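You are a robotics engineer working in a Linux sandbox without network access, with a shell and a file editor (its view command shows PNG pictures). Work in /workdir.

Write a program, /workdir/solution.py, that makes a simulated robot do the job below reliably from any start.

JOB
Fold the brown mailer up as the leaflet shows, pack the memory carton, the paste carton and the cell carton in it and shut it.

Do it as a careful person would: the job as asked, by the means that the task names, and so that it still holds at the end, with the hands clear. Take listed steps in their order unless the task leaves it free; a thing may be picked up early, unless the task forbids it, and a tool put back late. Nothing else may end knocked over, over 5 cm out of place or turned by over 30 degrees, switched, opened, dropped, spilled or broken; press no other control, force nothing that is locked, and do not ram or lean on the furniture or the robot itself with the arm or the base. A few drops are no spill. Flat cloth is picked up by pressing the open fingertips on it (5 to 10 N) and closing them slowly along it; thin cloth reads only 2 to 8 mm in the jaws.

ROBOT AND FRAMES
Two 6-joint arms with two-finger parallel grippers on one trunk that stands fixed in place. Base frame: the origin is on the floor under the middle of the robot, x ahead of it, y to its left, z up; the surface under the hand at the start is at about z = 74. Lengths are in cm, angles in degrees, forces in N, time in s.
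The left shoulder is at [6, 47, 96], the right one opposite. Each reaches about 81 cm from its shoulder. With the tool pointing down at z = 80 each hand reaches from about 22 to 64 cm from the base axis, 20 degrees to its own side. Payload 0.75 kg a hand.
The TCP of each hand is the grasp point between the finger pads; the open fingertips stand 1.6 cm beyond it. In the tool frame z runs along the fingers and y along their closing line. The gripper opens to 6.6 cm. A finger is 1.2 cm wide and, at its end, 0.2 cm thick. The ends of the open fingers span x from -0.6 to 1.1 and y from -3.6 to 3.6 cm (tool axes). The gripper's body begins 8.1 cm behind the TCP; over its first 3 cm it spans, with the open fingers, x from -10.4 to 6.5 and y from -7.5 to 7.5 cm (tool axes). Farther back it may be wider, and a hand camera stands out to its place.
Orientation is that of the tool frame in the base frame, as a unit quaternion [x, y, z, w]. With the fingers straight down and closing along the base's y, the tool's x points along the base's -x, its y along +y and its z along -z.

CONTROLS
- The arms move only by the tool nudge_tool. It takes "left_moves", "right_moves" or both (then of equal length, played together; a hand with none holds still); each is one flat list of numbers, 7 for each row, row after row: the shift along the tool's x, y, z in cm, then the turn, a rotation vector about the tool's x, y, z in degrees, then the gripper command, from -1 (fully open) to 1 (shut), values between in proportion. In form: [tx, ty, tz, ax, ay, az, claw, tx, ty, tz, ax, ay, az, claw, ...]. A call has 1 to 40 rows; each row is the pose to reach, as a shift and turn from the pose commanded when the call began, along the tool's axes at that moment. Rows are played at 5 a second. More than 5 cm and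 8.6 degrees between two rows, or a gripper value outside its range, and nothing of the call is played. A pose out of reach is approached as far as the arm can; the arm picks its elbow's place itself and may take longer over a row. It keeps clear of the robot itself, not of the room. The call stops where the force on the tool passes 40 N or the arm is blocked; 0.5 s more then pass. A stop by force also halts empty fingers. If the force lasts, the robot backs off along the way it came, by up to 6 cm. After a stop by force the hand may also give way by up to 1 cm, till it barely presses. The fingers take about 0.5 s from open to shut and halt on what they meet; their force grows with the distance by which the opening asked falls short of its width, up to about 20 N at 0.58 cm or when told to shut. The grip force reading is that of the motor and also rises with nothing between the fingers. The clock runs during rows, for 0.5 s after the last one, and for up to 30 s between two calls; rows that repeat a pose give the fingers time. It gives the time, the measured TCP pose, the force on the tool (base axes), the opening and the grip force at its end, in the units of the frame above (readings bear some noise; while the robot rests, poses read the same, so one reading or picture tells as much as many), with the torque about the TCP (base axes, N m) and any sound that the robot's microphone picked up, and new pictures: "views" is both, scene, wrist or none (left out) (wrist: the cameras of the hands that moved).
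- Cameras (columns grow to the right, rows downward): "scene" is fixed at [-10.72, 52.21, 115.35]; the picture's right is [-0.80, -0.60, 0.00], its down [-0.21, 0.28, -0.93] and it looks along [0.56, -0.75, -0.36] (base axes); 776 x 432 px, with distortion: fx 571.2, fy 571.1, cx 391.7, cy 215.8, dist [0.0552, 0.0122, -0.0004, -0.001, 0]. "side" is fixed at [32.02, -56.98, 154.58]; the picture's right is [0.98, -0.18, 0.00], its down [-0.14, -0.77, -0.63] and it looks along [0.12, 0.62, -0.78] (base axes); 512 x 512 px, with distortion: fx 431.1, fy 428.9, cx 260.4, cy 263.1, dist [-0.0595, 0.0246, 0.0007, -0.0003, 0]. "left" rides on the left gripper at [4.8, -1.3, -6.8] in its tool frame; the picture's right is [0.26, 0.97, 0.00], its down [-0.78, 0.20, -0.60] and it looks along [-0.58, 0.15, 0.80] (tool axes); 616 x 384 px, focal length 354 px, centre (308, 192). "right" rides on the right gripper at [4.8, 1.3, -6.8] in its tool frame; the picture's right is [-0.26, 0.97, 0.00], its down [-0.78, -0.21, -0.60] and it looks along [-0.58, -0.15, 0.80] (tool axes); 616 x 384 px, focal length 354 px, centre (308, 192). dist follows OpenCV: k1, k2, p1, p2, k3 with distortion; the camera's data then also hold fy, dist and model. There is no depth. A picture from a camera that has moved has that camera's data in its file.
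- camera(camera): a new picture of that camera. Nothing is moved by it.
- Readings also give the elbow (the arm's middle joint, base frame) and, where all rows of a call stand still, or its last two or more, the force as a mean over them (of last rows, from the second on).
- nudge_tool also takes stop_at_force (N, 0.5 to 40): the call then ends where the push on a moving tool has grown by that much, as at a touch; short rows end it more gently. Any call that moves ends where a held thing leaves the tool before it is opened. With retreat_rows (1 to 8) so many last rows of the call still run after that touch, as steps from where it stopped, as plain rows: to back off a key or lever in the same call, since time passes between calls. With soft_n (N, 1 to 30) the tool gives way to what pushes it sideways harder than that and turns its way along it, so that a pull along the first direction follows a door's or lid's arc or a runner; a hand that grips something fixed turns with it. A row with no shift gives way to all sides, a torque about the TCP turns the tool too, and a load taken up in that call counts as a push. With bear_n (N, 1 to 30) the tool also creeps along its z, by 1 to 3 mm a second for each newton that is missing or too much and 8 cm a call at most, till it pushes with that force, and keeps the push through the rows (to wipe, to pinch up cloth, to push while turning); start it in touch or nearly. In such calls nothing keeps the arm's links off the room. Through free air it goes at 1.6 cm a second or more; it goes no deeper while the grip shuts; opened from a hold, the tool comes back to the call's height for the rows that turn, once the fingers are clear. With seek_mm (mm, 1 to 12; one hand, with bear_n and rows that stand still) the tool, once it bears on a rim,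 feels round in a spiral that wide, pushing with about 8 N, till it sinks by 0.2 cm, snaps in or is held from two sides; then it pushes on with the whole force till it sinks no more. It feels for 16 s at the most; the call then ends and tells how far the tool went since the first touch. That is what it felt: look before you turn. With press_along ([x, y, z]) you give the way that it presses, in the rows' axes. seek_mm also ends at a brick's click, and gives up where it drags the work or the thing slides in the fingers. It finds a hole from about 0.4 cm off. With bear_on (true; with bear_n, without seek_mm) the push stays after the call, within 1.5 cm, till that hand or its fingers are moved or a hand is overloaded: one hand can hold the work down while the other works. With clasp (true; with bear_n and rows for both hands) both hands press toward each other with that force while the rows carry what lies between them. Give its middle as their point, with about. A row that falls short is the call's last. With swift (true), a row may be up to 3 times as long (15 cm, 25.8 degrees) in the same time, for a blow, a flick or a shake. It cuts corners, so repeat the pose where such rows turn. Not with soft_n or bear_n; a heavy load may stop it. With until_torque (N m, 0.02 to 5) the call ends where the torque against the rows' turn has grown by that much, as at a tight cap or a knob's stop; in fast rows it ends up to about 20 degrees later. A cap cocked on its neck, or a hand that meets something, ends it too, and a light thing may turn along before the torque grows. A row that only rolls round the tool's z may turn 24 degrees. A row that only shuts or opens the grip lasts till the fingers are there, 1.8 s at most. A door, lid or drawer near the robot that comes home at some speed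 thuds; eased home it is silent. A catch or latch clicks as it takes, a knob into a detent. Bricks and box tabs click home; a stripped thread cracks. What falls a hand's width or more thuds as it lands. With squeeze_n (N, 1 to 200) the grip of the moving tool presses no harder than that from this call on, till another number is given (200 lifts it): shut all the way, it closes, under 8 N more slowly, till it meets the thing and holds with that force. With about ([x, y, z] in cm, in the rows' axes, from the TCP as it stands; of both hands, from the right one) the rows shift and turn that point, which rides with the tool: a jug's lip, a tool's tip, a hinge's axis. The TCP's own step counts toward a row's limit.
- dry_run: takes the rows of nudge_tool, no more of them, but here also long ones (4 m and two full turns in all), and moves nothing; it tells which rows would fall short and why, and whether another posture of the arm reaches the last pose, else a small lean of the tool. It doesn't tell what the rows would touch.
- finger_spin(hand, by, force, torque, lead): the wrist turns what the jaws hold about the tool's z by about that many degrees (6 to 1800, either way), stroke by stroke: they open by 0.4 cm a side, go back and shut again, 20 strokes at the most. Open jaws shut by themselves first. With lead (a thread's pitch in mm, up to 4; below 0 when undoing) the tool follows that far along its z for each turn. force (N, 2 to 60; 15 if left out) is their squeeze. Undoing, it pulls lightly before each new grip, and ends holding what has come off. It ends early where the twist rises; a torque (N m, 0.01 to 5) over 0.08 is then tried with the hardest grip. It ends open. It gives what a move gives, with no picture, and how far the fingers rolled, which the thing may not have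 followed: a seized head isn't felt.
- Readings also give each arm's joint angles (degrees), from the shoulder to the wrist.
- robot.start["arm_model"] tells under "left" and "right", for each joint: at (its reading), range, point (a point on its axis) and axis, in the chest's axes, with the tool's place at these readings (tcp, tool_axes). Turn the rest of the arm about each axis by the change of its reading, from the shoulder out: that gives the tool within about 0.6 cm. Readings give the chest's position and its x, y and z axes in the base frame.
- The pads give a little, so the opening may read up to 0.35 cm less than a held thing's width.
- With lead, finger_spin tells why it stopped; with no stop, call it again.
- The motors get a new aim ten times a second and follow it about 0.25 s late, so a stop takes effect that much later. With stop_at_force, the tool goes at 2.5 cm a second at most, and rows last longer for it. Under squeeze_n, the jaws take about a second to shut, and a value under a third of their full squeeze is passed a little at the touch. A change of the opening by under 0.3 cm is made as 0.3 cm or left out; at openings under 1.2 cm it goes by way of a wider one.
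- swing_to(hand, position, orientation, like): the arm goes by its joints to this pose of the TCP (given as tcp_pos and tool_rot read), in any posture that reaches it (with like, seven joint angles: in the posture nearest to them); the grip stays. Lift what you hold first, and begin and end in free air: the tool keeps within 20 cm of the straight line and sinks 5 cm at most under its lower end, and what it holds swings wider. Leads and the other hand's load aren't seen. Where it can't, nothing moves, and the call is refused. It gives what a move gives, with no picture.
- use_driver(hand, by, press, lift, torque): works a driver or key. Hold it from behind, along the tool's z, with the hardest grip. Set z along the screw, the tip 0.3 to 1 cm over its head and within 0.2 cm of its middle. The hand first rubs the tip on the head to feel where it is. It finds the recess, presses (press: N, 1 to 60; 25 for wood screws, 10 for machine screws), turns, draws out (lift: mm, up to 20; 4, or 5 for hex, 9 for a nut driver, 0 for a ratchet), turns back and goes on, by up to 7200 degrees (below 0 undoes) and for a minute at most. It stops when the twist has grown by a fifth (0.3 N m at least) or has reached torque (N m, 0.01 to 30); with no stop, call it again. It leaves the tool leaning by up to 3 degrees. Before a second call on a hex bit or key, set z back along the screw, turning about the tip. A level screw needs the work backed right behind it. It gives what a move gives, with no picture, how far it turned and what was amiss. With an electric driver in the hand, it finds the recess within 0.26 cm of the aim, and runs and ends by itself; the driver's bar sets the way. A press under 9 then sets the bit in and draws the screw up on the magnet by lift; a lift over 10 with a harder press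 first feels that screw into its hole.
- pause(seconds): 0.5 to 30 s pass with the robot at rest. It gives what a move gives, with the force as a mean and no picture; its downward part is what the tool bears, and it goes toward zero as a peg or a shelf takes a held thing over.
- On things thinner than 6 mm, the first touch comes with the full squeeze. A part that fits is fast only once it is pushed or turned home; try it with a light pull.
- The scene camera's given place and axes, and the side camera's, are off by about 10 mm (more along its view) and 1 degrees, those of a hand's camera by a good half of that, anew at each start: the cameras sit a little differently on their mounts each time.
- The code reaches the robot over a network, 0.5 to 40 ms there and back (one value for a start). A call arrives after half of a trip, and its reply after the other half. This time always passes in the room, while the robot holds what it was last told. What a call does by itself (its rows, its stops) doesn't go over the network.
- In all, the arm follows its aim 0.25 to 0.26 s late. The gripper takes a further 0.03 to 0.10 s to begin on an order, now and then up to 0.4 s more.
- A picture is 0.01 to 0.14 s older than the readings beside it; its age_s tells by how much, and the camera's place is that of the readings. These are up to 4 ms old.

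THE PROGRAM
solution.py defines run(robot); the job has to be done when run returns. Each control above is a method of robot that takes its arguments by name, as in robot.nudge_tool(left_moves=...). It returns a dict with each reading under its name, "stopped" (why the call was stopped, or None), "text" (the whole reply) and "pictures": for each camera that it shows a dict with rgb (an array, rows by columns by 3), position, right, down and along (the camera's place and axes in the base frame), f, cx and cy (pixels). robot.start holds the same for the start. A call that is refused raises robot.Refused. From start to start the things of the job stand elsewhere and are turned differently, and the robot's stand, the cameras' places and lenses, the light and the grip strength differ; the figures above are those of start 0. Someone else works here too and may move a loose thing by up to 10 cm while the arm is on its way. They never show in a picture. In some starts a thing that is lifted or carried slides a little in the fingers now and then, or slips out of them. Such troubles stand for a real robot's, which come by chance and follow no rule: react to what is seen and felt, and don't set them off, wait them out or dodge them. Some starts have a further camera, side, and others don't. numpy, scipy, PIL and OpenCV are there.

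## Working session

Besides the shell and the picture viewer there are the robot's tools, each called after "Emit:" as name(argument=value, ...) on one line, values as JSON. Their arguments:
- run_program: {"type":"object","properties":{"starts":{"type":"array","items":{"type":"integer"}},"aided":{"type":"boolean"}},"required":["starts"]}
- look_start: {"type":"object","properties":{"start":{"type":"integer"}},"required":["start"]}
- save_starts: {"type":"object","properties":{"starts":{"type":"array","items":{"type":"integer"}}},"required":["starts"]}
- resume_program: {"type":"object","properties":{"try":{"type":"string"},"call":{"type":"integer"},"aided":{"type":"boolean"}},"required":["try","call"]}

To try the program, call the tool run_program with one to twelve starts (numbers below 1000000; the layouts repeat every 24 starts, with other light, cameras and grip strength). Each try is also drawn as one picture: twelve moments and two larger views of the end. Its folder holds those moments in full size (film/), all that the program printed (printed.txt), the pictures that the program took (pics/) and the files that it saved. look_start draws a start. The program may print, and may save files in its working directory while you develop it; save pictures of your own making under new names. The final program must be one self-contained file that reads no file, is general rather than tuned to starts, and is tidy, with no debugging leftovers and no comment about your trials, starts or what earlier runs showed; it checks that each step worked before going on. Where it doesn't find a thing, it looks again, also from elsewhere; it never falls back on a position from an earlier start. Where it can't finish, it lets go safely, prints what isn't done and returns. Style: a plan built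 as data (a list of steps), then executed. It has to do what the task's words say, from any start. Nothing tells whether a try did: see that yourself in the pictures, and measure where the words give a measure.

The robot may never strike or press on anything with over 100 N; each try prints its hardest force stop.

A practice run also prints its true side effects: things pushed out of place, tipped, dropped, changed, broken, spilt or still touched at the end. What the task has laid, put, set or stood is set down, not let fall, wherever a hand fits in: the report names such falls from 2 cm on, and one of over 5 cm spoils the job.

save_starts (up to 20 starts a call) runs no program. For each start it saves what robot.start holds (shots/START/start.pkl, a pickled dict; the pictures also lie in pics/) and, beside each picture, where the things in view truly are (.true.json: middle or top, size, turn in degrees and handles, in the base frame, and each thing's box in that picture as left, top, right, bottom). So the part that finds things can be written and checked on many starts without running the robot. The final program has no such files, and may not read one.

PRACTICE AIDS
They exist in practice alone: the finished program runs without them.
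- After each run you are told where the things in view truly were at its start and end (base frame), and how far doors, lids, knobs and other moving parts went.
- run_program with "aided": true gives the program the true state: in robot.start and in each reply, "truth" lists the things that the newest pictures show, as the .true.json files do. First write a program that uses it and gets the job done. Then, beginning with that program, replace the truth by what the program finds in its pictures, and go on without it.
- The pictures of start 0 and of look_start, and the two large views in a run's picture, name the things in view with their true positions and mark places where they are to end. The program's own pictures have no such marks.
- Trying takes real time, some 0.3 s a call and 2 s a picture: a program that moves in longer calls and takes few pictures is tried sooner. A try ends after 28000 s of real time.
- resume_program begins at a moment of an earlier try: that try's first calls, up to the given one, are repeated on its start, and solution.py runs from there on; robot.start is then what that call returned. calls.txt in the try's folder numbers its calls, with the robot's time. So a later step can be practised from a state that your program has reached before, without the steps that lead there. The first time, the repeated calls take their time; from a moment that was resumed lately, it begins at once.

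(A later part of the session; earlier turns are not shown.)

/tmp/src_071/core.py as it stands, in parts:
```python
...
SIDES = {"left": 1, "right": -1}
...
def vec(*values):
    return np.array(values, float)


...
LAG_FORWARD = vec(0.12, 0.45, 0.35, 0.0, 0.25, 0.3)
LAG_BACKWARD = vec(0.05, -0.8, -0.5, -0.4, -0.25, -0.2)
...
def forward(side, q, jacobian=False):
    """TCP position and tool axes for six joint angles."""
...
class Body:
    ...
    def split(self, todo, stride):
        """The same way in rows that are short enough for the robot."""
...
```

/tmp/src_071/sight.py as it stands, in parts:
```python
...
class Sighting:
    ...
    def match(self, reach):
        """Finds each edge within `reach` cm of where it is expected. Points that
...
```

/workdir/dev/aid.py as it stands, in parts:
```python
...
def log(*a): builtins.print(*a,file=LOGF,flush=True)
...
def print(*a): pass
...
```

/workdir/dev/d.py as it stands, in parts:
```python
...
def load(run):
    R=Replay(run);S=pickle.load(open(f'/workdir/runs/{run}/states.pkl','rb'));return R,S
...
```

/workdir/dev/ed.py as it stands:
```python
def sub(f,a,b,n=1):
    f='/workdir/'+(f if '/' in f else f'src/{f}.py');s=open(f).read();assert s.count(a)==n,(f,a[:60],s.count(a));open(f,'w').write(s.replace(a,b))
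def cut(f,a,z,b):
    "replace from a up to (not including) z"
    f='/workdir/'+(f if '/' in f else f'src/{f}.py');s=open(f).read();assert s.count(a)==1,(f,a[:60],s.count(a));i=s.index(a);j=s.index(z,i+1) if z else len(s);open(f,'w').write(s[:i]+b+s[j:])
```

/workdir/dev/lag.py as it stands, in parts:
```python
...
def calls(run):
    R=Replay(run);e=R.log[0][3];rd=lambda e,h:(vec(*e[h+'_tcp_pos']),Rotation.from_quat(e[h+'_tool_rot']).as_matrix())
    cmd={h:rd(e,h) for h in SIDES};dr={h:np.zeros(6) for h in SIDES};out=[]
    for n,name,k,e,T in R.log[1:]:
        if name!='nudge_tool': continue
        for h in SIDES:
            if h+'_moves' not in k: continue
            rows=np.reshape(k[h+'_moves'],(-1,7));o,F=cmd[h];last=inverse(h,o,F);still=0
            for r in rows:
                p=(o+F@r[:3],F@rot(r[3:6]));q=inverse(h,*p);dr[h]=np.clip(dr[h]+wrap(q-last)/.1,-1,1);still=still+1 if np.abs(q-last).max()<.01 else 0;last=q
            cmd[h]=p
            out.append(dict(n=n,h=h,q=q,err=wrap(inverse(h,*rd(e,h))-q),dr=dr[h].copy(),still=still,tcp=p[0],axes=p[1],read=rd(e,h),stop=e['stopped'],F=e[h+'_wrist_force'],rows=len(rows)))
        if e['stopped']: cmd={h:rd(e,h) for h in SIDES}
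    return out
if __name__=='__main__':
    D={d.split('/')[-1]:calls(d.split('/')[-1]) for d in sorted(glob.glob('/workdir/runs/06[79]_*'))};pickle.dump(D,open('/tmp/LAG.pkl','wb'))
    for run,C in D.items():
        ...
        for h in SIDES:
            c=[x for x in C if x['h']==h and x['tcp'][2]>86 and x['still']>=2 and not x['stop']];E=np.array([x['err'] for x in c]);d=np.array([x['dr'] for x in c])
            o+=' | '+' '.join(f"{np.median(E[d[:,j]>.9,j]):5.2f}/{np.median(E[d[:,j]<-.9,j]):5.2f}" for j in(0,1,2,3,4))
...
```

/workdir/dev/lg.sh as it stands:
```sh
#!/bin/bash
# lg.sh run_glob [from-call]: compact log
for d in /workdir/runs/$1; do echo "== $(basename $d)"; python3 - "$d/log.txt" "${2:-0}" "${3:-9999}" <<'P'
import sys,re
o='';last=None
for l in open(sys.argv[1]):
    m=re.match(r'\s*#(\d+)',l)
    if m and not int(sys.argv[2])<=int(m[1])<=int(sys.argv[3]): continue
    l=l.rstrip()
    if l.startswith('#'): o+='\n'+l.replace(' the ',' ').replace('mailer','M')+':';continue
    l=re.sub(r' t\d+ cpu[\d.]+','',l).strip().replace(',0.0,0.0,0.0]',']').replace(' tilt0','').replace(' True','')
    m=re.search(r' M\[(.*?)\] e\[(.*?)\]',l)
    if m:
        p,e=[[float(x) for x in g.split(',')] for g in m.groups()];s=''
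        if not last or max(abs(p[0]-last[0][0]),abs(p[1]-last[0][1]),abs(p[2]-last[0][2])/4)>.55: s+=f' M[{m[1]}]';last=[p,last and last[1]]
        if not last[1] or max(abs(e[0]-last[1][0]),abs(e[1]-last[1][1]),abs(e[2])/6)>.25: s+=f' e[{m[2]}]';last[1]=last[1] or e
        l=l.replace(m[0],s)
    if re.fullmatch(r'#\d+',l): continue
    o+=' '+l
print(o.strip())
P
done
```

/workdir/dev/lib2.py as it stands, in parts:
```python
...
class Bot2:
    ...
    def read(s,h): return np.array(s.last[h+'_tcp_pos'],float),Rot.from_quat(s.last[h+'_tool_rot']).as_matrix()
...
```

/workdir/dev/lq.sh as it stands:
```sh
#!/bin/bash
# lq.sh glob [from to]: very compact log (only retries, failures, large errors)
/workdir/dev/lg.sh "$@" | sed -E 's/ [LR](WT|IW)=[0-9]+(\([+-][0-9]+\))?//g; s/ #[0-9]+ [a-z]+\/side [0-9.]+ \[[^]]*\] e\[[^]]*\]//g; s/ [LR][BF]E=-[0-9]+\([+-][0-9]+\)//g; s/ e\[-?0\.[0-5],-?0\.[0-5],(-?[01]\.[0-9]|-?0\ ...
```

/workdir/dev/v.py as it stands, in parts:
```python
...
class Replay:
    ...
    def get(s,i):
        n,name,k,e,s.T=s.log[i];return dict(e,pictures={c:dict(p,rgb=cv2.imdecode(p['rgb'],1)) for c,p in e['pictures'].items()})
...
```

```bash
cd /workdir; dev/lq.sh '071_start161' | tail -n 22 | cut -c1-260; echo; dev/lq.sh '071_start159' | tail -n 40 | cut -c1-300; cat dev/d.py
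```

```text
== 071_start161
#0 find things: #24 memory 0.91 [35.5,11.5,146.4] #24 paste 0.98 [51.2,10.6,347.6] #24 cell 0.98 [49.8,-2.9,61.4]
#24 move cartons out of way: #27 memory 0.97 [35.5,11.6,146.5] #38 memory 0.96 [60.2,15.0,166.4]
#40 move cartons out of way: #43 paste 0.95 [51.1,10.6,347.5] #54 paste 0.95 [27.3,10.6,267.6]
#56 move cartons out of way: #59 cell 0.96 [50.0,-2.6,61.9] #70 cell 0.96 [55.8,-37.2,61.6]
#72 bring M to its place: #76 M[42.2,-22.6,10.0] #84 M[42.0,-11.2,2.0]
#84 bring M to its place: #96 M[41.6,-10.0,0.0]
#118 bend up back ear: #130 RBE=16
#130 bend up front ear: #142 RFE=17
#150 lift back wall: #161 BW=26 RBE=26
#161 lift front wall: #164 stopped in row 6 (right hand): the force on the tool passed its limit at 56 N (the readings are from after the #164 FAILED stopped in row 6 (right hand): the force on the tool passed its limit at 56 N (the readings are from after the
#181 lift front wall: #184 stopped in row 6 (right hand): the force on the tool passed its limit at 47 N (the readings are from after the #184 FAILED stopped in row 6 (right hand): the force on the tool passed its limit at 47 N (the readings are from after the
#201 lift front wall: #204 stopped in row 6 (right hand): the force on the tool passed its limit at 56 N (the readings are from after the #204 FAILED stopped in row 6 (right hand): the force on the tool passed its limit at 56 N (the readings are from after the
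#218 NOT DONE lift front wall:

== 071_start159
#0 find things: #25 memory 0.96 [55.5,-2.4,167.6] e[-0.4,-0.6,0.0,-0.4] #25 paste 0.98 [37.2,3.0,23.5] e[-0.3,-0.6,0.0,-0.5] #25 cell 0.95 [25.4,-9.7,144.6]
#25 move cartons out of way: #28 memory 0.97 [55.2,-2.3,167.2] e[-0.7,-0.5,0.0,-0.8] #35 memory 0.03 [51.5,3.0,167.6] e[-8.1,12.8,0.0,14.6] #38 memory 0.97 [59.1,-10.3,151.5]
#40 move cartons out of way: #43 memory 0.97 [59.2,-10.3,153.2] #50 memory 0.95 [58.9,-14.9,153.6]
#52 move cartons out of way: #55 memory 0.97 [59.0,-14.8,152.7] #64 stopped in row 2 (right hand): the force on the tool passed its limit at 40 N (the readings are from after the #64 FAILED stopped in row 2 (right hand): the force on the tool passed its limit at 40 N (the readings are from after the
#73 move cartons out of way: #76 memory 0.01 [59.0,-14.8,152.7] e[-1.8,32.4,-0.2,-42.3] tilt5 #79 memory 0.01 [44.0,-1.3,0.0] e[-16.8,45.9,-0.2,-15.0] tilt5 tilt5 #79 FAILED the memory carton isn't in sight
#86 look for a carton: #109 memory 0.89 [60.2,-47.5,14.7] e[-0.6,-0.3,-0.2,-0.3] tilt5 tilt5
#109 move cartons out of way: #112 memory 0.96 [60.2,-47.7,15.2] e[-0.6,-0.5,-0.2,0.2] tilt5 #123 memory 0.96 [60.2,-51.1,12.4] e[-0.6,-0.5,0.0,-0.6]
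#125 move cartons out of way: #128 paste 0.97 [37.2,3.3,23.7] #140 paste 0.96 [31.0,-49.3,163.8] e[-0.7,-0.3,0.0,-0.2]
#142 move cartons out of way: #145 cell 0.97 [25.5,-9.4,145.6] #156 cell 0.96 [40.5,-52.4,146.0] e[-0.6,-0.4,0.0,-0.0]
#158 bring M to its place: #164 stopped in row 4 (right hand): the force on the tool passed its limit at 40 N (the readings are from after the #164 FAILED stopped in row 4 (right hand): the force on the tool passed its limit at 40 N (the readings are from after the stop); the commanded pose is now t
#173 bring M to its place: #179 stopped in row 4 (right hand): the force on the tool passed its limit at 40 N (the readings are from after the #179 FAILED stopped in row 4 (right hand): the force on the tool passed its limit at 40 N (the readings are from after the stop); the commanded pose is now t
#188 bring M to its place: #194 stopped in row 4 (right hand): the force on the tool passed its limit at 40 N (the readings are from after the #194 FAILED stopped in row 4 (right hand): the force on the tool passed its limit at 40 N (the readings are from after the stop); the commanded pose is now t
#203 bring M to its place: #209 stopped in row 4 (right hand): the force on the tool passed its limit at 40 N (the readings are from after the #209 FAILED stopped in row 4 (right hand): the force on the tool passed its limit at 40 N (the readings are from after the stop); the commanded pose is now t
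#218 bring M to its place: #224 stopped in row 4 (right hand): the force on the tool passed its limit at 40 N (the readings are from after the #224 FAILED stopped in row 4 (right hand): the force on the tool passed its limit at 40 N (the readings are from after the stop); the commanded pose is now t
#233 bring M to its place: #239 stopped in row 7 (right hand): the force on the tool passed its limit at 40 N (the readings are from after the #239 FAILED stopped in row 7 (right hand): the force on the tool passed its limit at 40 N (the readings are from after the stop); the commanded pose is now t
#248 bring M to its place: #254 stopped in row 3 (right hand): the force on the tool passed its limit at 40 N (the readings are from after the #254 FAILED stopped in row 3 (right hand): the force on the tool passed its limit at 40 N (the readings are from after the stop); the commanded pose is now t
#263 bring M to its place: #269 stopped in row 5 (right hand): the force on the tool passed its limit at 40 N (the readings are from after the #269 FAILED stopped in row 5 (right hand): the force on the tool passed its limit at 40 N (the readings are from after the stop); the commanded pose is now t
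#278 bring M to its place: #291 M[29.5,6.7,9.0] e[11.9,-20.9,14.6] tilt29 Lw=6(-6) the mailer isn't where it should be #291 FAILED the mailer isn't where it should be #297 e[11.9,-21.0,14.6] tilt30 Lw=6(-6) the mailer isn't where it should be #315 heard: thud, thud #320 M[29.2,51.0,177.0] e[12.2,-65
#349 NOT DONE bring M to its place:
# d.py run from to [side]: per-call details in the mailer's frame
exec(open('/workdir/dev/v.py').read())
_a=open('/workdir/dev/aid.py').read();exec(_a[_a.index('def short'):_a.index('Worker.__eq__')])
def load(run):
    R=Replay(run);S=pickle.load(open(f'/workdir/runs/{run}/states.pkl','rb'));return R,S
def bench_at(R,S,s,n):
    st=dict(R.get(0),pictures=S['pictures'])
    for h in SIDES:
        a=s['arms'][h];st.update({h+'_tcp_pos':a['read'][0],h+'_tool_rot':Rotation.from_matrix(a['read'][1]).as_quat(),h+'_grip_width':a['width'],h+'_wrist_force':a['force']})
    B=Bench(Rb(st));restore(B,pickle.loads(pickle.dumps(s)));return B
def views_at(R,B,n,k):
    i=[e[0] for e in R.log].index(n);V=[]
    for j in range(i-k+1,i+1):
        for c,p in R.get(j)['pictures'].items(): V.append(View(c,p,B.body,B.mounts[c]))
    return V
def details(run,a,b,sides=None):
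    R,S=load(run);tr=[t for t in S['tracks'] if 'creases' in t and 'brown mailer' in t['F']];t=min(tr,key=lambda t:abs(t['n']-a));B=bench_at(R,S,t['state'],a)
    g=np.median([u['place'][:2]-u['F']['brown mailer']['centre'][:2] for u in sorted(tr,key=lambda t:abs(t['n']-a))[:5]],0);said={}
    for n,name,k,e,T in R.log:
        if not a<=n<=b or name=='camera': continue
        m=T['brown mailer'];p=tplace(m,1);o=vec(*p[:2]+g,74);M=rot_z(p[2]);s=f"#{n} M{p[0]:.1f},{p[1]:.1f},{p[2]:.0f}"+(f",t{m['tilt']}" if m['tilt'] else '')
        for c,v in T.items():
            if 'now' in v and abs(said.get(c,0)-v['now'])>1.5: said[c]=v['now'];s+=f" {short(tname(c))}={v['now']:.0f}"
        for h in SIDES:
            if h+'_moves' in k or sides and h[0] in sides:
                A=B.body[h];A.take(e);s+=f" |{h[0]}{len(k.get(h+'_moves',[]))//7} w{A.width:.1f} "+' '.join(str((M.T@(A.now(f).tip-o)).round(1).tolist()).replace(' ','') for f in((1,-1) if A.width>.5 else(0,)))+f" F{(M.T@A.force).round().astype(int).tolist()}".replace(', ',',')
        print(s,*[l for l in e['text'].split('\n') if 'hear' in l],str(e['stopped'] or '')[:60])
if __name__=='__main__' and len(sys.argv)>3 and sys.argv[0].endswith('d.py'): details(sys.argv[1],int(sys.argv[2]),int(sys.argv[3]),*sys.argv[4:])
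```

```bash
cd /workdir; cat > dev/jt.py <<'E'
# jt.py run from to: joints, tcp, force per call
exec(open('/workdir/dev/v.py').read())
R=Replay(sys.argv[1]);H=sys.argv[4] if len(sys.argv)>4 else 'right'
for n,name,k,e,T in R.log:
    if int(sys.argv[2])<=n<=int(sys.argv[3]) and name!='camera':
        print(n,name,[a[0] for a in k if 'moves' in a] or k.get('hand',''),len(k.get(H+'_moves',[]))//7,e[H+'_tcp_pos'],e[H+'_joint angles'],e[H+'_wrist_force'],' '.join(l[:150] for l in e['text'].split('\n') if not re.match(r'(left_|right_|time_s|chest)',l)))
E
OMP_NUM_THREADS=1 python3 dev/jt.py 071_start161 148 172; OMP_NUM_THREADS=1 python3 dev/d.py 071_start161 160 166 l; diff /tmp/src_069/fold.py src/fold.py
```

```text
151 nudge_tool ['r'] 8 [50.42, -24.49, 81.65] [11.4, 51.6, 0.0, 67.1, 41.8, 84.7, -8.8] [-13.4, -2.1, 2.3] right joints allow a turn about the tool's z of: [180.0, -160.0]
152 nudge_tool ['r'] 2 [50.4, -24.47, 77.27] [11.5, 56.6, 0.0, 66.4, 42.2, 81.4, -11.9] [-11.2, -3.1, 5.2] right joints allow a turn about the tool's z of: [180.0, -160.0]
153 nudge_tool ['r'] 12 [50.8, -21.36, 75.93] [14.6, 60.5, 0.0, 61.3, 43.5, 80.6, -8.7] [-14.5, -6.0, 9.0] right joints allow a turn about the tool's z of: [180.0, -160.0]
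154 nudge_tool ['r'] 4 [50.87, -20.71, 76.47] [15.0, 60.3, 0.0, 60.9, 44.5, 80.8, -9.9] [-6.7, -4.2, 11.8] right joints allow a turn about the tool's z of: [180.0, -160.0]
155 nudge_tool ['r'] 18 [45.67, -21.62, 78.31] [24.8, 30.2, 0.0, 123.1, 129.9, 24.8, -129.6] [11.8, 3.4, -5.5] right joints allow a turn about the tool's z of: [300.0, -40.0]
156 nudge_tool ['r'] 11 [48.88, -21.25, 78.02] [18.0, 40.0, 0.0, 94.4, 50.9, 46.3, -34.3] [-10.8, -4.1, 8.7] right joints allow a turn about the tool's z of: [210.0, -140.0]
157 nudge_tool ['r'] 6 [49.0, -23.62, 85.49] [15.2, 30.4, 0.0, 94.5, 43.9, 54.9, -27.4] [1.0, -0.1, -6.8] right joints allow a turn about the tool's z of: [200.0, -140.0]
158 nudge_tool ['r'] 8 [37.38, -31.51, 93.24] [11.2, 1.2, 0.0, 118.5, 31.5, 60.7, -44.3] [4.0, 0.7, -3.4] right joints allow a turn about the tool's z of: [220.0, -130.0]
162 nudge_tool ['r'] 14 [32.08, -25.0, 82.1] [28.4, 8.9, 0.0, 148.3, 123.0, 24.6, -80.4] [1.0, -0.5, 3.2] right joints allow a turn about the tool's z of: [250.0, -90.0]
163 nudge_tool ['r'] 2 [32.21, -24.79, 77.6] [28.7, 20.8, 0.0, 147.4, 139.1, 31.9, -98.6] [-3.5, -2.3, 5.5] right joints allow a turn about the tool's z of: [270.0, -70.0]
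164 nudge_tool ['r'] 12 [32.28, -24.66, 76.25] [29.1, 24.3, 0.0, 146.7, 142.8, 33.9, -100.9] [-0.9, -0.8, 3.0] right joints allow a turn about the tool's z of: [270.0, -70.0] stops so far: 1, the hardest at 56 N stopped in row 6 (right hand): the force on the tool passed its limit at 56 N (the readings are from after the stop); the commanded pose is now the me
165 nudge_tool ['r'] 8 [30.14, -28.74, 86.78] [21.5, -7.7, 0.0, 154.2, 95.2, 24.3, -55.3] [6.3, 2.1, -4.4] right joints allow a turn about the tool's z of: [230.0, -120.0] stops so far: 1, the hardest at 56 N
166 swing_to right 0 [30.03, -28.82, 86.68] [21.5, -7.8, 0.0, 154.2, 94.5, 24.1, -54.6] [0.4, 0.2, -0.3] stops so far: 1, the hardest at 56 N
167 nudge_tool ['r'] 10 [37.63, -31.49, 93.26] [11.1, 1.5, 0.0, 118.2, 31.7, 60.5, -44.0] [-7.8, -1.0, -0.8] right joints allow a turn about the tool's z of: [220.0, -130.0] stops so far: 1, the hardest at 56 N
168 nudge_tool ['l'] 0 [37.69, -31.62, 93.25] [11.1, 1.5, 0.0, 118.0, 31.2, 60.5, -43.9] [-6.7, -1.0, -1.5] left joints allow a turn about the tool's z of: [40.0, -310.0] stops so far: 1, the hardest at 56 N
169 swing_to left 0 [37.7, -31.62, 93.25] [11.1, 1.5, 0.0, 118.0, 31.2, 60.5, -43.9] [-5.1, -1.0, -0.6] stops so far: 1, the hardest at 56 N
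170 nudge_tool ['l'] 0 [37.74, -31.61, 93.27] [11.1, 1.6, 0.0, 117.9, 31.2, 60.6, -43.9] [-3.1, -0.6, -0.7] left joints allow a turn about the tool's z of: [150.0, -190.0] stops so far: 1, the hardest at 56 N
#162 M41.6,-10.2,-2 RFE=17 BW=26 RBE=26 |l0 w0.0 [-1.6,1.4,0.5] F[-1,2,27] |r14 w3.3 [-8.7,-11.9,8.0] [-8.7,-14.5,5.9] F[1,0,3] 
#163 M41.6,-10.2,-2 |l0 w0.0 [-1.6,1.4,0.5] F[0,1,27] |r2 w3.3 [-8.4,-11.7,3.6] [-8.5,-14.3,1.5] F[-3,-2,6] 
#164 M41.7,-10.3,-2 |l0 w0.0 [-1.7,1.4,0.5] F[0,-1,1] |r12 w3.2 [-8.4,-11.5,2.2] [-8.5,-14.0,0.2] F[-1,-1,3] stopped in row 6 (right hand): the force on the tool passed 
#165 M41.7,-10.3,-2 |l0 w0.0 [-1.7,1.4,0.6] F[0,0,1] |r8 w3.3 [-10.7,-15.7,12.5] [-10.8,-18.2,10.4] F[6,2,-4] 
#166 M41.7,-10.3,-2 |l0 w0.0 [-1.7,1.4,0.6] F[1,0,0] 
44c44
<     def let_go(self):
---
>     def loosen(self):
49,51c49,52
<             back = 3 if hand.shut else 0
<             self.move(hand.raised(0), loose, loose, loose.backed(back).raised(2),
<                       loose.backed(back + 2).raised(7), squeeze=200)
---
>             self.move(hand.raised(0), loose, loose, loose.backed(3).raised(1.5), loose.backed(7).raised(5), squeeze=200)
> 
>     def let_go(self):
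>         self.loosen()
135c136,137
<         start = self.bench.mailer.place[:3]
---
>         before = self.bench.mailer.folded({})
>         start = before.place[:3]
138c140,141
<         self.bench.mailer.place[:3] = goal
---
>         self.bench.mailer.place[:3] = places[-1]
>         self.bench.take_along(before)
346a350,356
>     def view_profile(self):
>         """Withdraws by way of a place from which the lid and the tuck show from the side."""
>         self.swing(self.pose((1, 17, 16), aim(-90, 30, 75), OPEN), dwell=3)
>         profile = self.bench.view(self.side)
>         self.bench.stand_by(self.side)
>         self.bench.track([profile, *map(self.bench.view, self.bench.mounts)])
> 
356c366
<         self.approach(self.pose(on_tuck(lid, tuck, 7.3) + (0, 2, 0), aim(-40, max(tuck, 0) + 20, 90), 5))
---
>         self.approach(self.pose(on_tuck(lid, tuck, 7.3) + (0, 2, 0), aim(-35, max(tuck + 10, 20), 90), 5))
365c375
<         self.withdraw()
---
>         self.view_profile()
387c397
<         self.move(self.on_lid(75, 4, 25, 4.5), self.on_lid(76, 5), squeeze=200, step=1.2)
---
>         self.move(self.on_lid(68, 4, 15, 4.2), self.on_lid(70, 5, 0, 4.8), self.on_lid(76, 5, 0), squeeze=200, step=1.2)
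392c402
<         return self.pose(on_tuck(lid, 0, 6.5 - LID_LENGTH, CARD / 2), aim(0, tilt, 90), width, 1,
---
>         return self.pose(on_tuck(lid, 0, 6.5 - LID_LENGTH, CARD / 2), rot_y(-tilt) @ aim(-90, 7, 90), width, 1,
399c409
<         self.withdraw()
---
>         self.view_profile()
```

```bash
cd /workdir; diff /tmp/src_069/core.py src/core.py; dev/lq.sh '069_start121' | grep -E 'lift (front|back) wall'; dev/lq.sh '069_start139' | grep -E 'lift (front|back) wall'
```

```text
236,237c236,237
<         """After a stop the robot's command is the pose that it measures."""
<         self.command = self.read
---
>         """After a stop the robot's command is about the pose that it measures."""
>         self.command, self.anchored = self.read, False
407,413d406
<         text = self.reply["text"]
<         why = self.reply["stopped"] or next(
<             (words for words in ("out of reach", "meet the robot") if words in text), None)
<         if why:
<             for side, arm in self.arms.items():
<                 arm.restart(arm.goal.shut or any(row[side][2].shut for row in plan if side in row))
<             raise Stopped(str(why))
415a409,425
>         stopped, shortfalls = self.reply["stopped"], re.findall(r"short by (\d+\.?\d*) cm", self.reply["text"])
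>         if stopped or max(map(float, shortfalls), default=0) > 1.5:
>             for side in SIDES if stopped else plan[0]:
>                 self[side].restart(self[side].goal.shut or any(row[side][2].shut for row in plan if side in row))
>                 if not stopped:
>                     self.anchor(side)
>             raise Stopped(str(stopped or "a pose was out of reach"))
>         for side in plan[0]:
>             self[side].anchored &= not shortfalls
> 
>     def anchor(self, side):
>         """Rows count from the robot's own command; this makes it exactly the one that is reckoned with here."""
>         arm, (tcp, axes) = self[side], self[side].command
>         with suppress(self.robot.Refused):
>             self.note(self.robot.swing_to(hand=side, position=tcp.tolist(), like=self.reply[side + "_joint angles"],
>                                           orientation=Rotation.from_matrix(axes).as_quat().tolist()))
>             arm.anchored = not self.reply["stopped"]
418a429,431
>         for side in goals:
>             if not self[side].anchored:
>                 self.anchor(side)
#194 lift back wall: #206 BW=26 RBE=26
#206 lift front wall: #218 FW=26 RFE=25
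#194 lift back wall: #206 BW=26 RBE=26
#206 lift front wall: #218 FW=20 RFE=26(-3)
```

```bash
cd /workdir; export OMP_NUM_THREADS=1; python3 dev/jt.py 069_start121 206 212; python3 dev/d.py 069_start121 206 212 l;  python3 dev/d.py 069_start139 206 212 l; python3 dev/d.py 071_start161 150 155; for s in 144 147 151 154 155 157 164 166 167 149; do dev/lq.sh 071_start$s | grep -E 'stopped|out of reach' | cut -c1-140 | head -3; done
```

```text
207 nudge_tool ['r'] 15 [31.71, -22.23, 82.75] [34.6, 9.0, 0.0, 146.7, 131.7, 22.8, -87.7] [2.6, 1.1, 2.1] right joints allow a turn about the tool's z of: [260.0, -90.0]
208 nudge_tool ['r'] 2 [31.61, -22.02, 78.16] [34.9, 20.5, 0.0, 146.1, 145.7, 31.1, -102.8] [-3.9, -4.0, 4.9] right joints allow a turn about the tool's z of: [150.0, -70.0]
209 nudge_tool ['r'] 12 [31.98, -19.37, 76.79] [39.6, 25.0, 0.0, 141.8, 152.3, 30.7, -104.9] [-4.4, -5.2, 6.1] right joints allow a turn about the tool's z of: [160.0, -70.0]
210 nudge_tool ['r'] 4 [31.99, -19.35, 76.77] [39.6, 25.1, 0.0, 141.8, 152.3, 30.8, -104.8] [-5.6, -6.7, 8.8] right joints allow a turn about the tool's z of: [160.0, -70.0]
211 nudge_tool ['r'] 18 [37.74, -19.57, 78.19] [19.0, 43.0, 0.0, 99.8, 56.5, 69.6, 11.2] [-11.8, -4.3, 1.0] right joints allow a turn about the tool's z of: [160.0, -190.0]
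212 nudge_tool ['r'] 11 [34.21, -19.35, 77.92] [28.1, 26.5, 0.0, 125.5, 75.2, 35.1, -23.6] [12.2, 6.7, -12.6] right joints allow a turn about the tool's z of: [200.0, -150.0]
#207 M41.5,-8.8,-3 RFE=18 RBE=26 BW=26 |l0 w0.0 [-1.5,1.3,0.4] F[-3,3,25] |r15 w3.3 [-8.4,-11.1,8.8] [-8.4,-13.6,6.7] F[3,1,2] 
#208 M41.5,-8.8,-3 |l0 w0.0 [-1.5,1.3,0.4] F[-2,3,25] |r2 w3.3 [-8.4,-10.9,4.2] [-8.4,-13.4,2.1] F[-4,-4,5] 
#209 M41.5,-8.8,-3 RFE=37 |l0 w0.0 [-1.5,1.3,0.4] F[-2,4,26] |r12 w2.0 [-8.2,-8.7,2.4] [-8.2,-10.3,1.2] F[-4,-5,6] 
#210 M41.5,-8.8,-3 RFE=50 |l0 w0.0 [-1.5,1.3,0.4] F[-2,4,25] |r4 w0.2 [-8.2,-9.5,1.8] F[-5,-7,9] 
#211 M42.4,-8.3,1,t1 RFE=45 FW=56 LFE=-8 |l0 w0.0 [-1.6,1.3,0.5] F[4,-1,24] |r18 w0.2 [-5.5,-9.7,3.8] F[-12,-4,1] 
#212 M41.8,-8.6,-3 RFE=49 FW=25 LFE=-2 |l0 w0.0 [-1.5,1.2,0.4] F[0,1,24] |r11 w0.2 [-7.2,-9.6,2.9] F[12,7,-13] 
#207 M37.5,-8.6,-3 RBE=26 BW=26 RFE=16 |l0 w0.0 [-1.5,1.1,0.5] F[-2,3,21] |r17 w3.3 [-8.2,-11.8,8.5] [-8.2,-14.4,6.4] F[2,1,1] 
#208 M37.5,-8.6,-3 |l0 w0.0 [-1.5,1.1,0.5] F[-1,3,22] |r2 w3.3 [-8.1,-11.7,4.2] [-8.1,-14.2,2.0] F[-3,-3,5] 
#209 M37.5,-8.6,-3 RFE=34 |l0 w0.0 [-1.5,1.1,0.5] F[-2,3,22] |r14 w2.0 [-7.9,-9.0,2.3] [-7.9,-10.5,1.0] F[-2,-6,7] 
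#210 M37.5,-8.6,-3 RFE=49 |l0 w0.0 [-1.5,1.1,0.5] F[-1,2,22] |r4 w0.2 [-7.9,-9.6,1.8] F[-6,-9,6] 
#211 M38.4,-8.1,2,t1 FW=45 LFE=-4 |l0 w0.0 [-1.5,1.1,0.6] F[1,2,24] |r18 w0.4 [-5.8,-9.7,3.6] F[-12,-5,0] 
#212 M37.6,-8.6,-4 RFE=51 FW=22 LFE=-1 |l0 w0.0 [-1.5,1.2,0.5] F[-1,1,20] |r11 w0.2 [-7.0,-9.6,2.8] F[9,7,-13] 
#151 M41.9,-10.1,-1 RFE=17 RBE=16 |r8 w3.3 [7.7,-12.0,7.6] [7.7,-14.6,5.5] F[-13,-2,2] 
#152 M41.9,-10.1,-1 |r2 w3.3 [7.7,-12.0,3.2] [7.7,-14.5,1.1] F[-11,-3,5] 
#153 M41.9,-10.1,-1 RBE=26 |r12 w2.0 [8.1,-9.4,1.4] [8.0,-11.0,0.2] F[-14,-6,9] 
#154 M41.9,-10.1,-1 RBE=48 |r4 w0.2 [8.1,-9.5,1.3] F[-7,-4,12] 
#155 M41.7,-10.2,-2 BW=63 |r18 w0.2 [5.1,-9.6,3.1] F[12,4,-6] 
#104 bring M to its place: #108 M[33.9,-15.0,-15.0] #111 stopped in row 4 (right hand): the force on the tool passed its limit at 40 N (the 
#121 bring M to its place: #128 stopped in row 5 (right hand): the force on the tool passed its limit at 40 N (the readings are from after t
#221 lift front wall: #224 stopped in row 6 (right hand): the force on the tool passed its limit at 52 N (the readings are from after the #2
#242 lift front wall: #245 stopped in row 6 (right hand): the force on the tool passed its limit at 51 N (the readings are from after the #2
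#262 lift front wall: #265 stopped in row 5 (right hand): the force on the tool passed its limit at 46 N (the readings are from after the #2
#282 lift front wall: #285 stopped in row 5 (right hand): the force on the tool passed its limit at 51 N (the readings are from after the #2
#73 bring M to its place: #76 M[37.2,-32.1,10.0] #79 stopped in row 4 (right hand): the force on the tool passed its limit at 40 N (the read
#88 bring M to its place: #94 stopped in row 4 (right hand): the force on the tool passed its limit at 40 N (the readings are from after the
#103 bring M to its place: #109 stopped in row 4 (right hand): the force on the tool passed its limit at 40 N (the readings are from after t
#36 move cartons out of way: #39 memory 0.97 [54.5,14.8,62.2] #47 stopped in row 2 (left hand): the force on the tool passed its limit at 40
#207 bend up front ear: #215 stopped in row 1 (right hand): the force on the tool passed its limit at 43 N (the readings are from after the 
#242 lift front wall: #245 stopped in row 7 (right hand): the force on the tool passed its limit at 40 N (the readings are from after the #2
#73 bring M to its place: #76 M[45.0,-25.1,-63.0] e[-0.6,-0.1,-0.3] #79 stopped in row 8 (right hand): the force on the tool passed its limi
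#185 lift front wall: #188 stopped in row 6 (right hand): the force on the tool passed its limit at 46 N (the readings are from after the #1
#207 lift front wall: #210 stopped in row 6 (right hand): the force on the tool passed its limit at 50 N (the readings are from after the #2
#74 bring M to its place: #77 M[34.8,-31.0,-9.0] #80 stopped in row 3 (right hand): the force on the tool passed its limit at 40 N (the read
#89 bring M to its place: #95 stopped in row 6 (right hand): the force on the tool passed its limit at 40 N (the readings are from after the
#104 bring M to its place: #111 stopped in row 9 (right hand): the force on the tool passed its limit at 40 N (the readings are from after t
#41 move cartons out of way: #44 cell 0.97 [48.2,8.8,87.4] #52 stopped in row 2 (left hand): the force on the tool passed its limit at 40 N 
#74 bring M to its place: #81 stopped in row 5 (right hand): the force on the tool passed its limit at 41 N (the readings are from after the
#91 bring M to its place: #98 stopped in row 4 (right hand): the force on the tool passed its limit at 40 N (the readings are from after the
#100 bring M to its place: #107 stopped in row 15 (right hand): the force on the tool passed its limit at 40 N (the readings are from after 
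#217 lift front wall: #220 stopped in row 6 (right hand): the force on the tool passed its limit at 50 N (the readings are from after the #2
#237 lift front wall: #240 stopped in row 6 (right hand): the force on the tool passed its limit at 45 N (the readings are from after the #2
#208 lift front wall: #211 stopped in row 6 (right hand): the force on the tool passed its limit at 44 N (the readings are from after the #2
#232 lift front wall: #235 stopped in row 6 (right hand): the force on the tool passed its limit at 54 N (the readings are from after the #2
#256 lift front wall: #259 stopped in row 7 (right hand): the force on the tool passed its limit at 49 N (the readings are from after the #2
#123 move cartons out of way: #126 cell 0.96 [45.5,10.6,85.7] e[-0.8,0.4,0.0,-0.3] #129 stopped in row 1 (right hand): the force on the tool
#254 lift back wall: #257 stopped in row 8 (right hand): the force on the tool passed its limit at 40 N (the readings are from after the #25
#276 lift back wall: #279 stopped in row 8 (right hand): the force on the tool passed its limit at 40 N (the readings are from after the #27
```

```bash
cd /workdir
python3 - <<'E'
exec(open('/workdir/dev/ed.py').read())
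sub('dev/lag.py',"        if name!='nudge_tool': continue","        if name=='swing_to': cmd[k['hand']]=(vec(*k['position']),Rotation.from_quat(k['orientation']).as_matrix());ok[k['hand']]=True\n        if name!='nudge_tool': continue")
sub('dev/lag.py',";out=[]",";out=[];ok=dict.fromkeys(SIDES,False)")
sub('dev/lag.py',"rows=len(rows)))","rows=len(rows),ok=ok[h]))")
sub('dev/lag.py',"for h in SIDES}\n    return out","for h in SIDES};ok=dict.fromkeys(SIDES,False)\n    return out")
sub('dev/lag.py',"runs/06[79]_*'))}","runs/06[9]_*')+glob.glob('/workdir/runs/071_*'))}")
sub('dev/lag.py',"and not x['stop']]","and not x['stop'] and (x['ok'] or run<'070')]")
E
OMP_NUM_THREADS=1 python3 dev/lag.py 2>&1 | grep -v -i warn
```

```text
121 | -0.08/ 0.06 -0.27/ 1.16 -0.50/ 0.26 -0.40/-0.05  0.07/ 0.35 | -0.34/-0.01 -0.47/ 0.65 -0.12/ 0.72  0.53/ 0.86 -0.08/ 0.25
122 | -0.26/-0.09 -0.45/ 0.91 -0.18/ 0.59  0.38/ 0.61 -0.23/ 0.23 | -0.43/-13.75 -0.78/ 0.22 18.79/ 0.81 -0.03/21.80 -0.34/-22.43
124 | -0.19/-0.00 -0.66/ 0.91 -0.19/ 0.73  0.08/ 0.44 -0.49/ 0.14 | -0.13/ 0.12 -0.44/ 0.66 -0.36/ 0.52 -0.11/ 0.32 -0.28/ 0.20
126 | -1.00/ 0.10 -0.64/ 0.96 -0.29/ 0.48 -0.27/ 0.30 -0.25/ 0.46 | -0.32/-0.07 -0.40/ 0.73  0.14/ 0.81  0.41/ 0.66 -0.31/-0.02
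128 | -0.05/ 0.02 -0.61/ 1.07 -0.39/ 0.16 -0.04/ 0.03 -0.13/ 0.13 | -0.23/-0.18 -0.58/ 0.52  0.10/ 0.78  0.65/ 0.89 -0.14/ 0.28
129 | -0.23/ 0.09 -0.46/ 0.76 -0.09/ 0.43  0.10/ 0.47 -0.04/ 0.26 | -0.02/ 0.19 -0.23/ 0.73 -0.21/ 0.34 -0.01/ 0.22 -0.08/ 0.22
132 | -0.14/ 0.05 -0.29/ 1.00 -0.37/ 0.17  0.03/ 0.28  0.00/ 0.27 | -0.35/-0.17 -0.41/ 0.65 -0.16/ 0.66  0.50/ 0.78 -0.08/ 0.22
134 |  0.01/ 0.08 -0.57/ 0.76 -0.15/ 0.52 -0.53/-0.25 -0.18/ 0.09 | -0.12/ 0.03 -0.44/ 0.63  0.03/ 0.74 -0.29/ 0.20 -0.19/ 0.16
136 | -0.22/ 0.06 -0.31/ 1.05 -0.44/ 0.42 -0.52/-0.02  0.11/ 0.55 | -0.34/-0.02 -0.26/ 0.96 -0.14/ 0.51  0.57/ 0.94  0.02/ 0.37
138 | -0.32/-0.09 -0.48/ 0.78 -0.11/ 0.49  0.57/ 0.91 -0.10/ 0.36 | -0.24/ 0.01 -0.22/ 0.94 -0.52/ 0.35 -0.28/ 0.01 -0.00/ 0.40
139 | -0.15/ 0.04 -0.56/ 0.87 -0.28/ 0.41 -0.07/ 0.34 -0.16/ 0.30 | -0.18/ 0.09 -0.26/ 0.85 -0.29/ 0.28  0.13/ 0.47 -0.01/ 0.20
141 | -0.07/ 0.25  0.04/ 1.35 -0.01/ 0.60 -1.17/-0.85 -0.22/ 0.12 | -0.14/ 0.17 -0.19/ 0.87 -0.47/ 0.31 -0.26/ 0.18  0.04/ 0.28
144 | -0.17/ 0.07  0.30/ 1.83  0.06/ 0.86 -0.32/ 0.07 -0.23/ 0.21 | -0.01/ 0.13  0.11/ 1.21  0.22/ 0.88 -0.38/ 0.03 -0.32/-0.06
147 | -0.19/ 0.02  0.31/ 1.85  0.16/ 0.71 -0.24/ 0.16 -0.16/ 0.19 | -0.26/ 0.14  0.04/ 1.16  0.04/ 0.95 -0.38/-0.08 -0.18/ 0.15
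149 | -0.08/ 0.05  0.24/ 1.78  0.24/ 0.92 -0.29/ 0.12 -0.28/ 0.17 | -0.14/ 0.20  0.22/ 1.31  0.04/ 0.86 -0.37/ 0.10 -0.26/ 0.18
151 | -0.25/ 0.11  0.32/ 1.87 -0.10/ 0.88 -0.29/ 0.21 -0.18/ 0.25 | -0.01/ 0.04  0.22/ 1.37 -0.04/ 0.80 -0.43/ 0.11 -0.21/ 0.06
154 | -0.13/ 0.09  0.40/ 1.81  0.06/ 0.75 -0.34/ 0.03 -0.16/ 0.17 | -0.13/ 0.11  0.17/ 1.20  0.11/ 0.82 -0.30/ 0.01 -0.16/ 0.17
155 | -0.11/ 0.09  0.53/ 1.64  0.27/ 0.72 -0.27/ 0.06 -0.28/ 0.12 | -0.10/ 0.18  0.25/ 1.25  0.00/ 0.68 -0.46/-0.02 -0.13/ 0.27
157 | -0.18/ 0.17  0.34/ 1.86  0.05/ 0.75 -0.32/ 0.05 -0.22/ 0.35 | -0.04/ 0.11  0.10/ 1.24  0.26/ 0.75 -0.30/ 0.10 -0.37/ 0.10
159 | -0.12/ 0.06  0.31/ 1.79  0.03/ 0.83 -0.39/ 0.06 -0.28/ 0.19 | -0.12/ 0.11  0.20/ 1.29  0.02/ 0.80 -0.32/ 0.16 -0.19/ 0.26
161 | -0.15/ 0.03  0.29/ 1.75  0.17/ 0.87 -0.24/ 0.11 -0.20/ 0.14 | -0.19/ 0.09  0.21/ 1.38  0.10/ 0.89 -0.36/ 0.02 -0.17/ 0.25
164 | -0.08/ 0.04  0.53/ 1.77  0.14/ 0.57 -0.28/ 0.06 -0.03/ 0.16 | -0.16/ 0.13  0.20/ 1.27  0.08/ 0.76 -0.19/ 0.05 -0.18/ 0.02
166 | -0.17/ 0.09  0.26/ 1.83  0.10/ 0.99 -0.40/ 0.02 -0.37/ 0.23 | -0.15/ 0.22  0.18/ 1.26 -0.05/ 1.05 -0.43/ 0.08 -0.20/ 0.15
167 | -0.08/ 0.01  0.23/ 1.86  0.13/ 0.99 -0.27/ 0.19 -0.24/ 0.18 | -0.11/ 0.13  0.18/ 1.22 -0.05/ 0.92 -0.31/-0.02 -0.19/ 0.21
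```

```bash
cd /workdir; cat > /tmp/q3.py <<'E'
exec(open('/workdir/dev/v.py').read())
D=pickle.load(open('/tmp/LAG.pkl','rb'))
def feats(h,q):
    ax,pt=forward(h,q,True);tcp,R=forward(h,q);P=[pt[2],pt[3],tcp]
    return np.array([[np.cross(p-pt[j],[0,0,-1])@ax[j] if k>=(0,0,1,2,2,2)[j] else 0 for k,p in enumerate(P)] for j in range(6)])/100
for h in SIDES:
    c=[x for run,C in D.items() if run>'070' for x in C if x['h']==h and x['ok'] and not x['stop'] and x['still']>=2 and x['tcp'][2]>79.5]
    E=np.array([x['err'] for x in c]);d=np.array([x['dr'] for x in c]);F=np.array([feats(h,x['q']) for x in c]);print(h,len(c))
    for j in range(6):
        for nm,A in(('const',np.c_[np.ones(len(c)),d[:,j]]),('wrist',np.c_[np.ones(len(c)),d[:,j],F[:,j,1 if j<3 else 2]]),('w+fr',np.c_[np.ones(len(c)),d[:,j],F[:,j,1 if j<3 else 2],d[:,j]*np.abs(F[:,j,1 if j<3 else 2])]),('all',np.c_[np.ones(len(c)),d[:,j],F[:,j],d[:,j]*np.abs(F[:,j,1 if j<3 else 2])])):
            w=np.ones(len(c))
            for _ in range(8):
                b=np.linalg.lstsq(A*w[:,None],E[:,j]*w,rcond=None)[0];r=E[:,j]-A@b;w=1/np.sqrt(1+(r/.15)**2)
            print('  j',j,nm,b.round(2),'mad',np.median(np.abs(r)).round(3),'p90',np.percentile(np.abs(r),90).round(2))
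E
OMP_NUM_THREADS=1 python3 /tmp/q3.py
```

```text
left 369
  j 0 const [-0.02 -0.1 ] mad 0.077 p90 0.2
  j 0 wrist [-0.02 -0.1   0.  ] mad 0.077 p90 0.2
  j 0 w+fr [-0.02 -0.1   0.    0.  ] mad 0.077 p90 0.2
  j 0 all [-0.02 -0.1   0.    0.    0.    0.  ] mad 0.077 p90 0.2
  j 1 const [ 1.09 -0.72] mad 0.125 p90 0.34
  j 1 wrist [ 0.21 -0.76  1.9 ] mad 0.119 p90 0.31
  j 1 w+fr [-0.15  0.    2.74 -1.69] mad 0.112 p90 0.3
  j 1 all [-0.06  0.01  0.42  1.5   0.78 -1.71] mad 0.108 p90 0.29
  j 2 const [ 0.46 -0.36] mad 0.202 p90 0.5
  j 2 wrist [-0.22 -0.36  2.48] mad 0.2 p90 0.5
  j 2 w+fr [-0.35 -0.72  2.97  1.32] mad 0.202 p90 0.5
  j 2 all [-0.45 -0.69  0.    3.04  0.22  1.17] mad 0.201 p90 0.5
  j 3 const [-0.11 -0.19] mad 0.143 p90 0.47
  j 3 wrist [-0.02 -0.13  2.56] mad 0.133 p90 0.44
  j 3 w+fr [-0.03 -0.15  2.45  0.42] mad 0.134 p90 0.44
  j 3 all [-0.03 -0.15  0.    0.    2.45  0.42] mad 0.134 p90 0.44
  j 4 const [ 0.01 -0.2 ] mad 0.155 p90 0.37
  j 4 wrist [-0.05 -0.18  1.79] mad 0.144 p90 0.35
  j 4 w+fr [-0.05 -0.15  1.78 -0.81] mad 0.144 p90 0.36
  j 4 all [-0.05 -0.15 -0.    0.    1.78 -0.81] mad 0.144 p90 0.36
  j 5 const [ 0.02 -0.13] mad 0.18 p90 0.54
  j 5 wrist [ 0.02 -0.13  0.  ] mad 0.18 p90 0.54
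  j 5 w+fr [ 0.02 -0.13  0.   -0.  ] mad 0.18 p90 0.54
  j 5 all [ 0.02 -0.13  0.    0.    0.   -0.  ] mad 0.18 p90 0.54
right 397
  j 0 const [ 0.01 -0.11] mad 0.097 p90 0.26
  j 0 wrist [ 0.01 -0.11  0.  ] mad 0.097 p90 0.26
  j 0 w+fr [ 0.01 -0.11  0.    0.  ] mad 0.097 p90 0.26
  j 0 all [ 0.01 -0.11  0.    0.    0.    0.  ] mad 0.097 p90 0.26
  j 1 const [ 0.74 -0.53] mad 0.119 p90 0.4
  j 1 wrist [ 0.24 -0.56  1.43] mad 0.127 p90 0.38
  j 1 w+fr [-0.13  0.1   2.57 -1.93] mad 0.112 p90 0.35
  j 1 all [-0.05 -0.04  0.69  1.18  0.92 -1.57] mad 0.111 p90 0.34
  j 2 const [ 0.42 -0.38] mad 0.135 p90 0.41
  j 2 wrist [ 0.03 -0.36  1.51] mad 0.131 p90 0.39
  j 2 w+fr [-0.04 -0.17  1.72 -0.72] mad 0.131 p90 0.38
  j 2 all [-0.05 -0.17  0.    1.69  0.05 -0.72] mad 0.131 p90 0.38
  j 3 const [-0.14 -0.19] mad 0.146 p90 0.36
  j 3 wrist [-0.02 -0.14  2.69] mad 0.135 p90 0.34
  j 3 w+fr [-0.01 -0.11  2.71 -0.51] mad 0.135 p90 0.34
  j 3 all [-0.01 -0.11  0.    0.    2.71 -0.51] mad 0.135 p90 0.34
  j 4 const [-0.02 -0.18] mad 0.166 p90 0.36
  j 4 wrist [-0.02 -0.17  0.54] mad 0.161 p90 0.35
  j 4 w+fr [-0.01 -0.14  0.21 -1.15] mad 0.158 p90 0.34
  j 4 all [-0.01 -0.14 -0.    0.    0.21 -1.15] mad 0.158 p90 0.34
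  j 5 const [ 0.05 -0.17] mad 0.199 p90 0.5
  j 5 wrist [ 0.05 -0.17 -0.  ] mad 0.199 p90 0.5
  j 5 w+fr [ 0.05 -0.17 -0.   -0.  ] mad 0.199 p90 0.5
  j 5 all [ 0.05 -0.17  0.    0.   -0.   -0.  ] mad 0.199 p90 0.5
```

```bash
cd /workdir; cat > /tmp/q4.py <<'E'
exec(open('/tmp/q3.py').read().split('for h in SIDES:')[0])
import collections
def old(h,x): return -(LAG_FORWARD + LAG_BACKWARD + x['dr'] * (LAG_FORWARD - LAG_BACKWARD)) / 2
def new(h,x):
    ax,pt=forward(h,x['q'],True);tcp,R=forward(h,x['q']);r=np.hypot(*(pt[3]-pt[0])[:2])/100
    return vec(0,2.25*r,.44,2.6*feats(h,x['q'])[3,2],0,0)-x['dr']*vec(.1,1.62*r,.37,.14,.18,.15)
for tag,model in(('069',old),('071',old),('071',new)):
    G=collections.defaultdict(list)
    for run,C in D.items():
        if not run.startswith(tag) or tag=='069' and run[-3:] not in('121','134','138','139','129','126','132'): continue
        S=pickle.load(open(f'/workdir/runs/{run}/states.pkl','rb'));L=[l.split(' ',1) for l in open(f'/workdir/runs/{run}/log.txt').read().split('\n') if l.startswith('#')];L=[(int(a[1:]),b) for a,b in L];stopped=False
        for x in C:
            stopped|=bool(x['stop'])
            if tag=='069' and stopped or tag=='071' and not x['ok'] or x['stop']: continue
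            n0,what=[l for l in L if l[0]<x['n']][-1]
            if x['tcp'][2]<79.5: continue
            h=x['h'];e=x['err']-model(h,x);d=forward(h,x['q']+e)[0]-forward(h,x['q'])[0]
            G[what[:22],h[0],'still' if x['still']>=2 else 'move','hi' if x['tcp'][2]>88 else 'lo'].append(d)
    print(tag,model.__name__)
    for k,v in sorted(G.items()):
        if len(v)>5 and k[3]=='lo' and (k[2]=='still' or 'lift' in k[0]): print('  ',k,len(v),np.median(v,0).round(2),(1.48*np.median(np.abs(v-np.median(v,0)),0)).round(2))
E
OMP_NUM_THREADS=1 python3 /tmp/q4.py
```

```text
069 old
   ('bend up the back ear', 'r', 'still', 'lo') 8 [-0.03  0.12 -0.  ] [0.12 0.09 0.07]
   ('bend up the front ear', 'r', 'still', 'lo') 8 [0.17 0.04 0.08] [0.05 0.11 0.05]
   ('bring the mailer to it', 'l', 'still', 'lo') 16 [-0.04 -0.09  0.03] [0.08 0.09 0.1 ]
   ('bring the mailer to it', 'r', 'still', 'lo') 70 [0.13 0.18 0.31] [0.2  0.1  0.43]
   ('hold the mailer', 'l', 'still', 'lo') 24 [-0.01 -0.12  0.08] [0.15 0.14 0.12]
   ('hold the mailer', 'r', 'still', 'lo') 6 [0.11 0.15 0.53] [0.14 0.15 0.46]
   ('lift the back wall', 'r', 'move', 'lo') 12 [-0.13  0.06 -0.16] [0.13 0.13 0.21]
   ('lift the front wall', 'r', 'move', 'lo') 12 [-0.08  0.15  0.09] [0.09 0.2  0.06]
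   ('lift the left side', 'l', 'move', 'lo') 14 [ 0.   -0.05  0.  ] [0.09 0.1  0.15]
   ('lift the left side', 'l', 'still', 'lo') 7 [ 0.05  0.15 -0.07] [0.07 0.17 0.14]
   ('lift the right side', 'r', 'move', 'lo') 12 [-0.07  0.11  0.06] [0.06 0.15 0.11]
   ('lift the right side', 'r', 'still', 'lo') 6 [ 0.04 -0.14 -0.03] [0.08 0.06 0.13]
   ('move the cartons out o', 'l', 'still', 'lo') 21 [-0.05 -0.07 -0.19] [0.16 0.16 0.32]
   ('move the cartons out o', 'r', 'still', 'lo') 23 [-0.09  0.11 -0.25] [0.19 0.19 0.32]
   ('pack the cartons', 'l', 'still', 'lo') 17 [ 0.09  0.08 -0.11] [0.23 0.49 0.22]
   ('pack the cartons', 'r', 'still', 'lo') 84 [ 0.01 -0.03 -0.18] [0.13 0.17 0.25]
071 old
   ('bend up the back ear', 'r', 'still', 'lo') 11 [-0.28 -0.22 -0.76] [0.1  0.07 0.12]
   ('bend up the front ear', 'r', 'still', 'lo') 11 [-0.19 -0.22 -0.5 ] [0.11 0.11 0.08]
   ('bring the mailer to it', 'l', 'still', 'lo') 35 [-0.31  0.31 -1.12] [0.11 0.12 0.22]
   ('bring the mailer to it', 'r', 'still', 'lo') 52 [-0.38 -0.15 -0.6 ] [0.15 0.17 0.11]
   ('hold the mailer', 'l', 'still', 'lo') 33 [-0.25  0.36 -1.17] [0.06 0.07 0.1 ]
   ('lift the back wall', 'r', 'move', 'lo') 25 [-0.38 -0.22 -0.93] [0.12 0.12 0.17]
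   ('lift the front wall', 'r', 'move', 'lo') 30 [-0.3  -0.2  -0.44] [0.11 0.09 0.09]
   ('move the cartons out o', 'l', 'still', 'lo') 51 [-0.3   0.26 -1.12] [0.13 0.14 0.33]
   ('move the cartons out o', 'r', 'still', 'lo') 42 [-0.35 -0.19 -1.17] [0.21 0.19 0.23]
071 new
   ('bend up the back ear', 'r', 'still', 'lo') 11 [0.   0.01 0.  ] [0.09 0.06 0.1 ]
   ('bend up the front ear', 'r', 'still', 'lo') 11 [0.05 0.1  0.08] [0.11 0.08 0.06]
   ('bring the mailer to it', 'l', 'still', 'lo') 35 [-0.07 -0.   -0.1 ] [0.16 0.11 0.13]
   ('bring the mailer to it', 'r', 'still', 'lo') 52 [ 0.08 -0.02  0.02] [0.11 0.09 0.07]
   ('hold the mailer', 'l', 'still', 'lo') 33 [-0.03  0.04 -0.1 ] [0.06 0.08 0.1 ]
   ('lift the back wall', 'r', 'move', 'lo') 25 [ 0.04 -0.1  -0.08] [0.11 0.1  0.07]
   ('lift the front wall', 'r', 'move', 'lo') 30 [0.12 0.03 0.08] [0.1  0.08 0.1 ]
   ('move the cartons out o', 'l', 'still', 'lo') 51 [-0.01  0.02 -0.09] [0.1  0.07 0.12]
   ('move the cartons out o', 'r', 'still', 'lo') 42 [-0.09  0.03 -0.11] [0.13 0.09 0.08]
```

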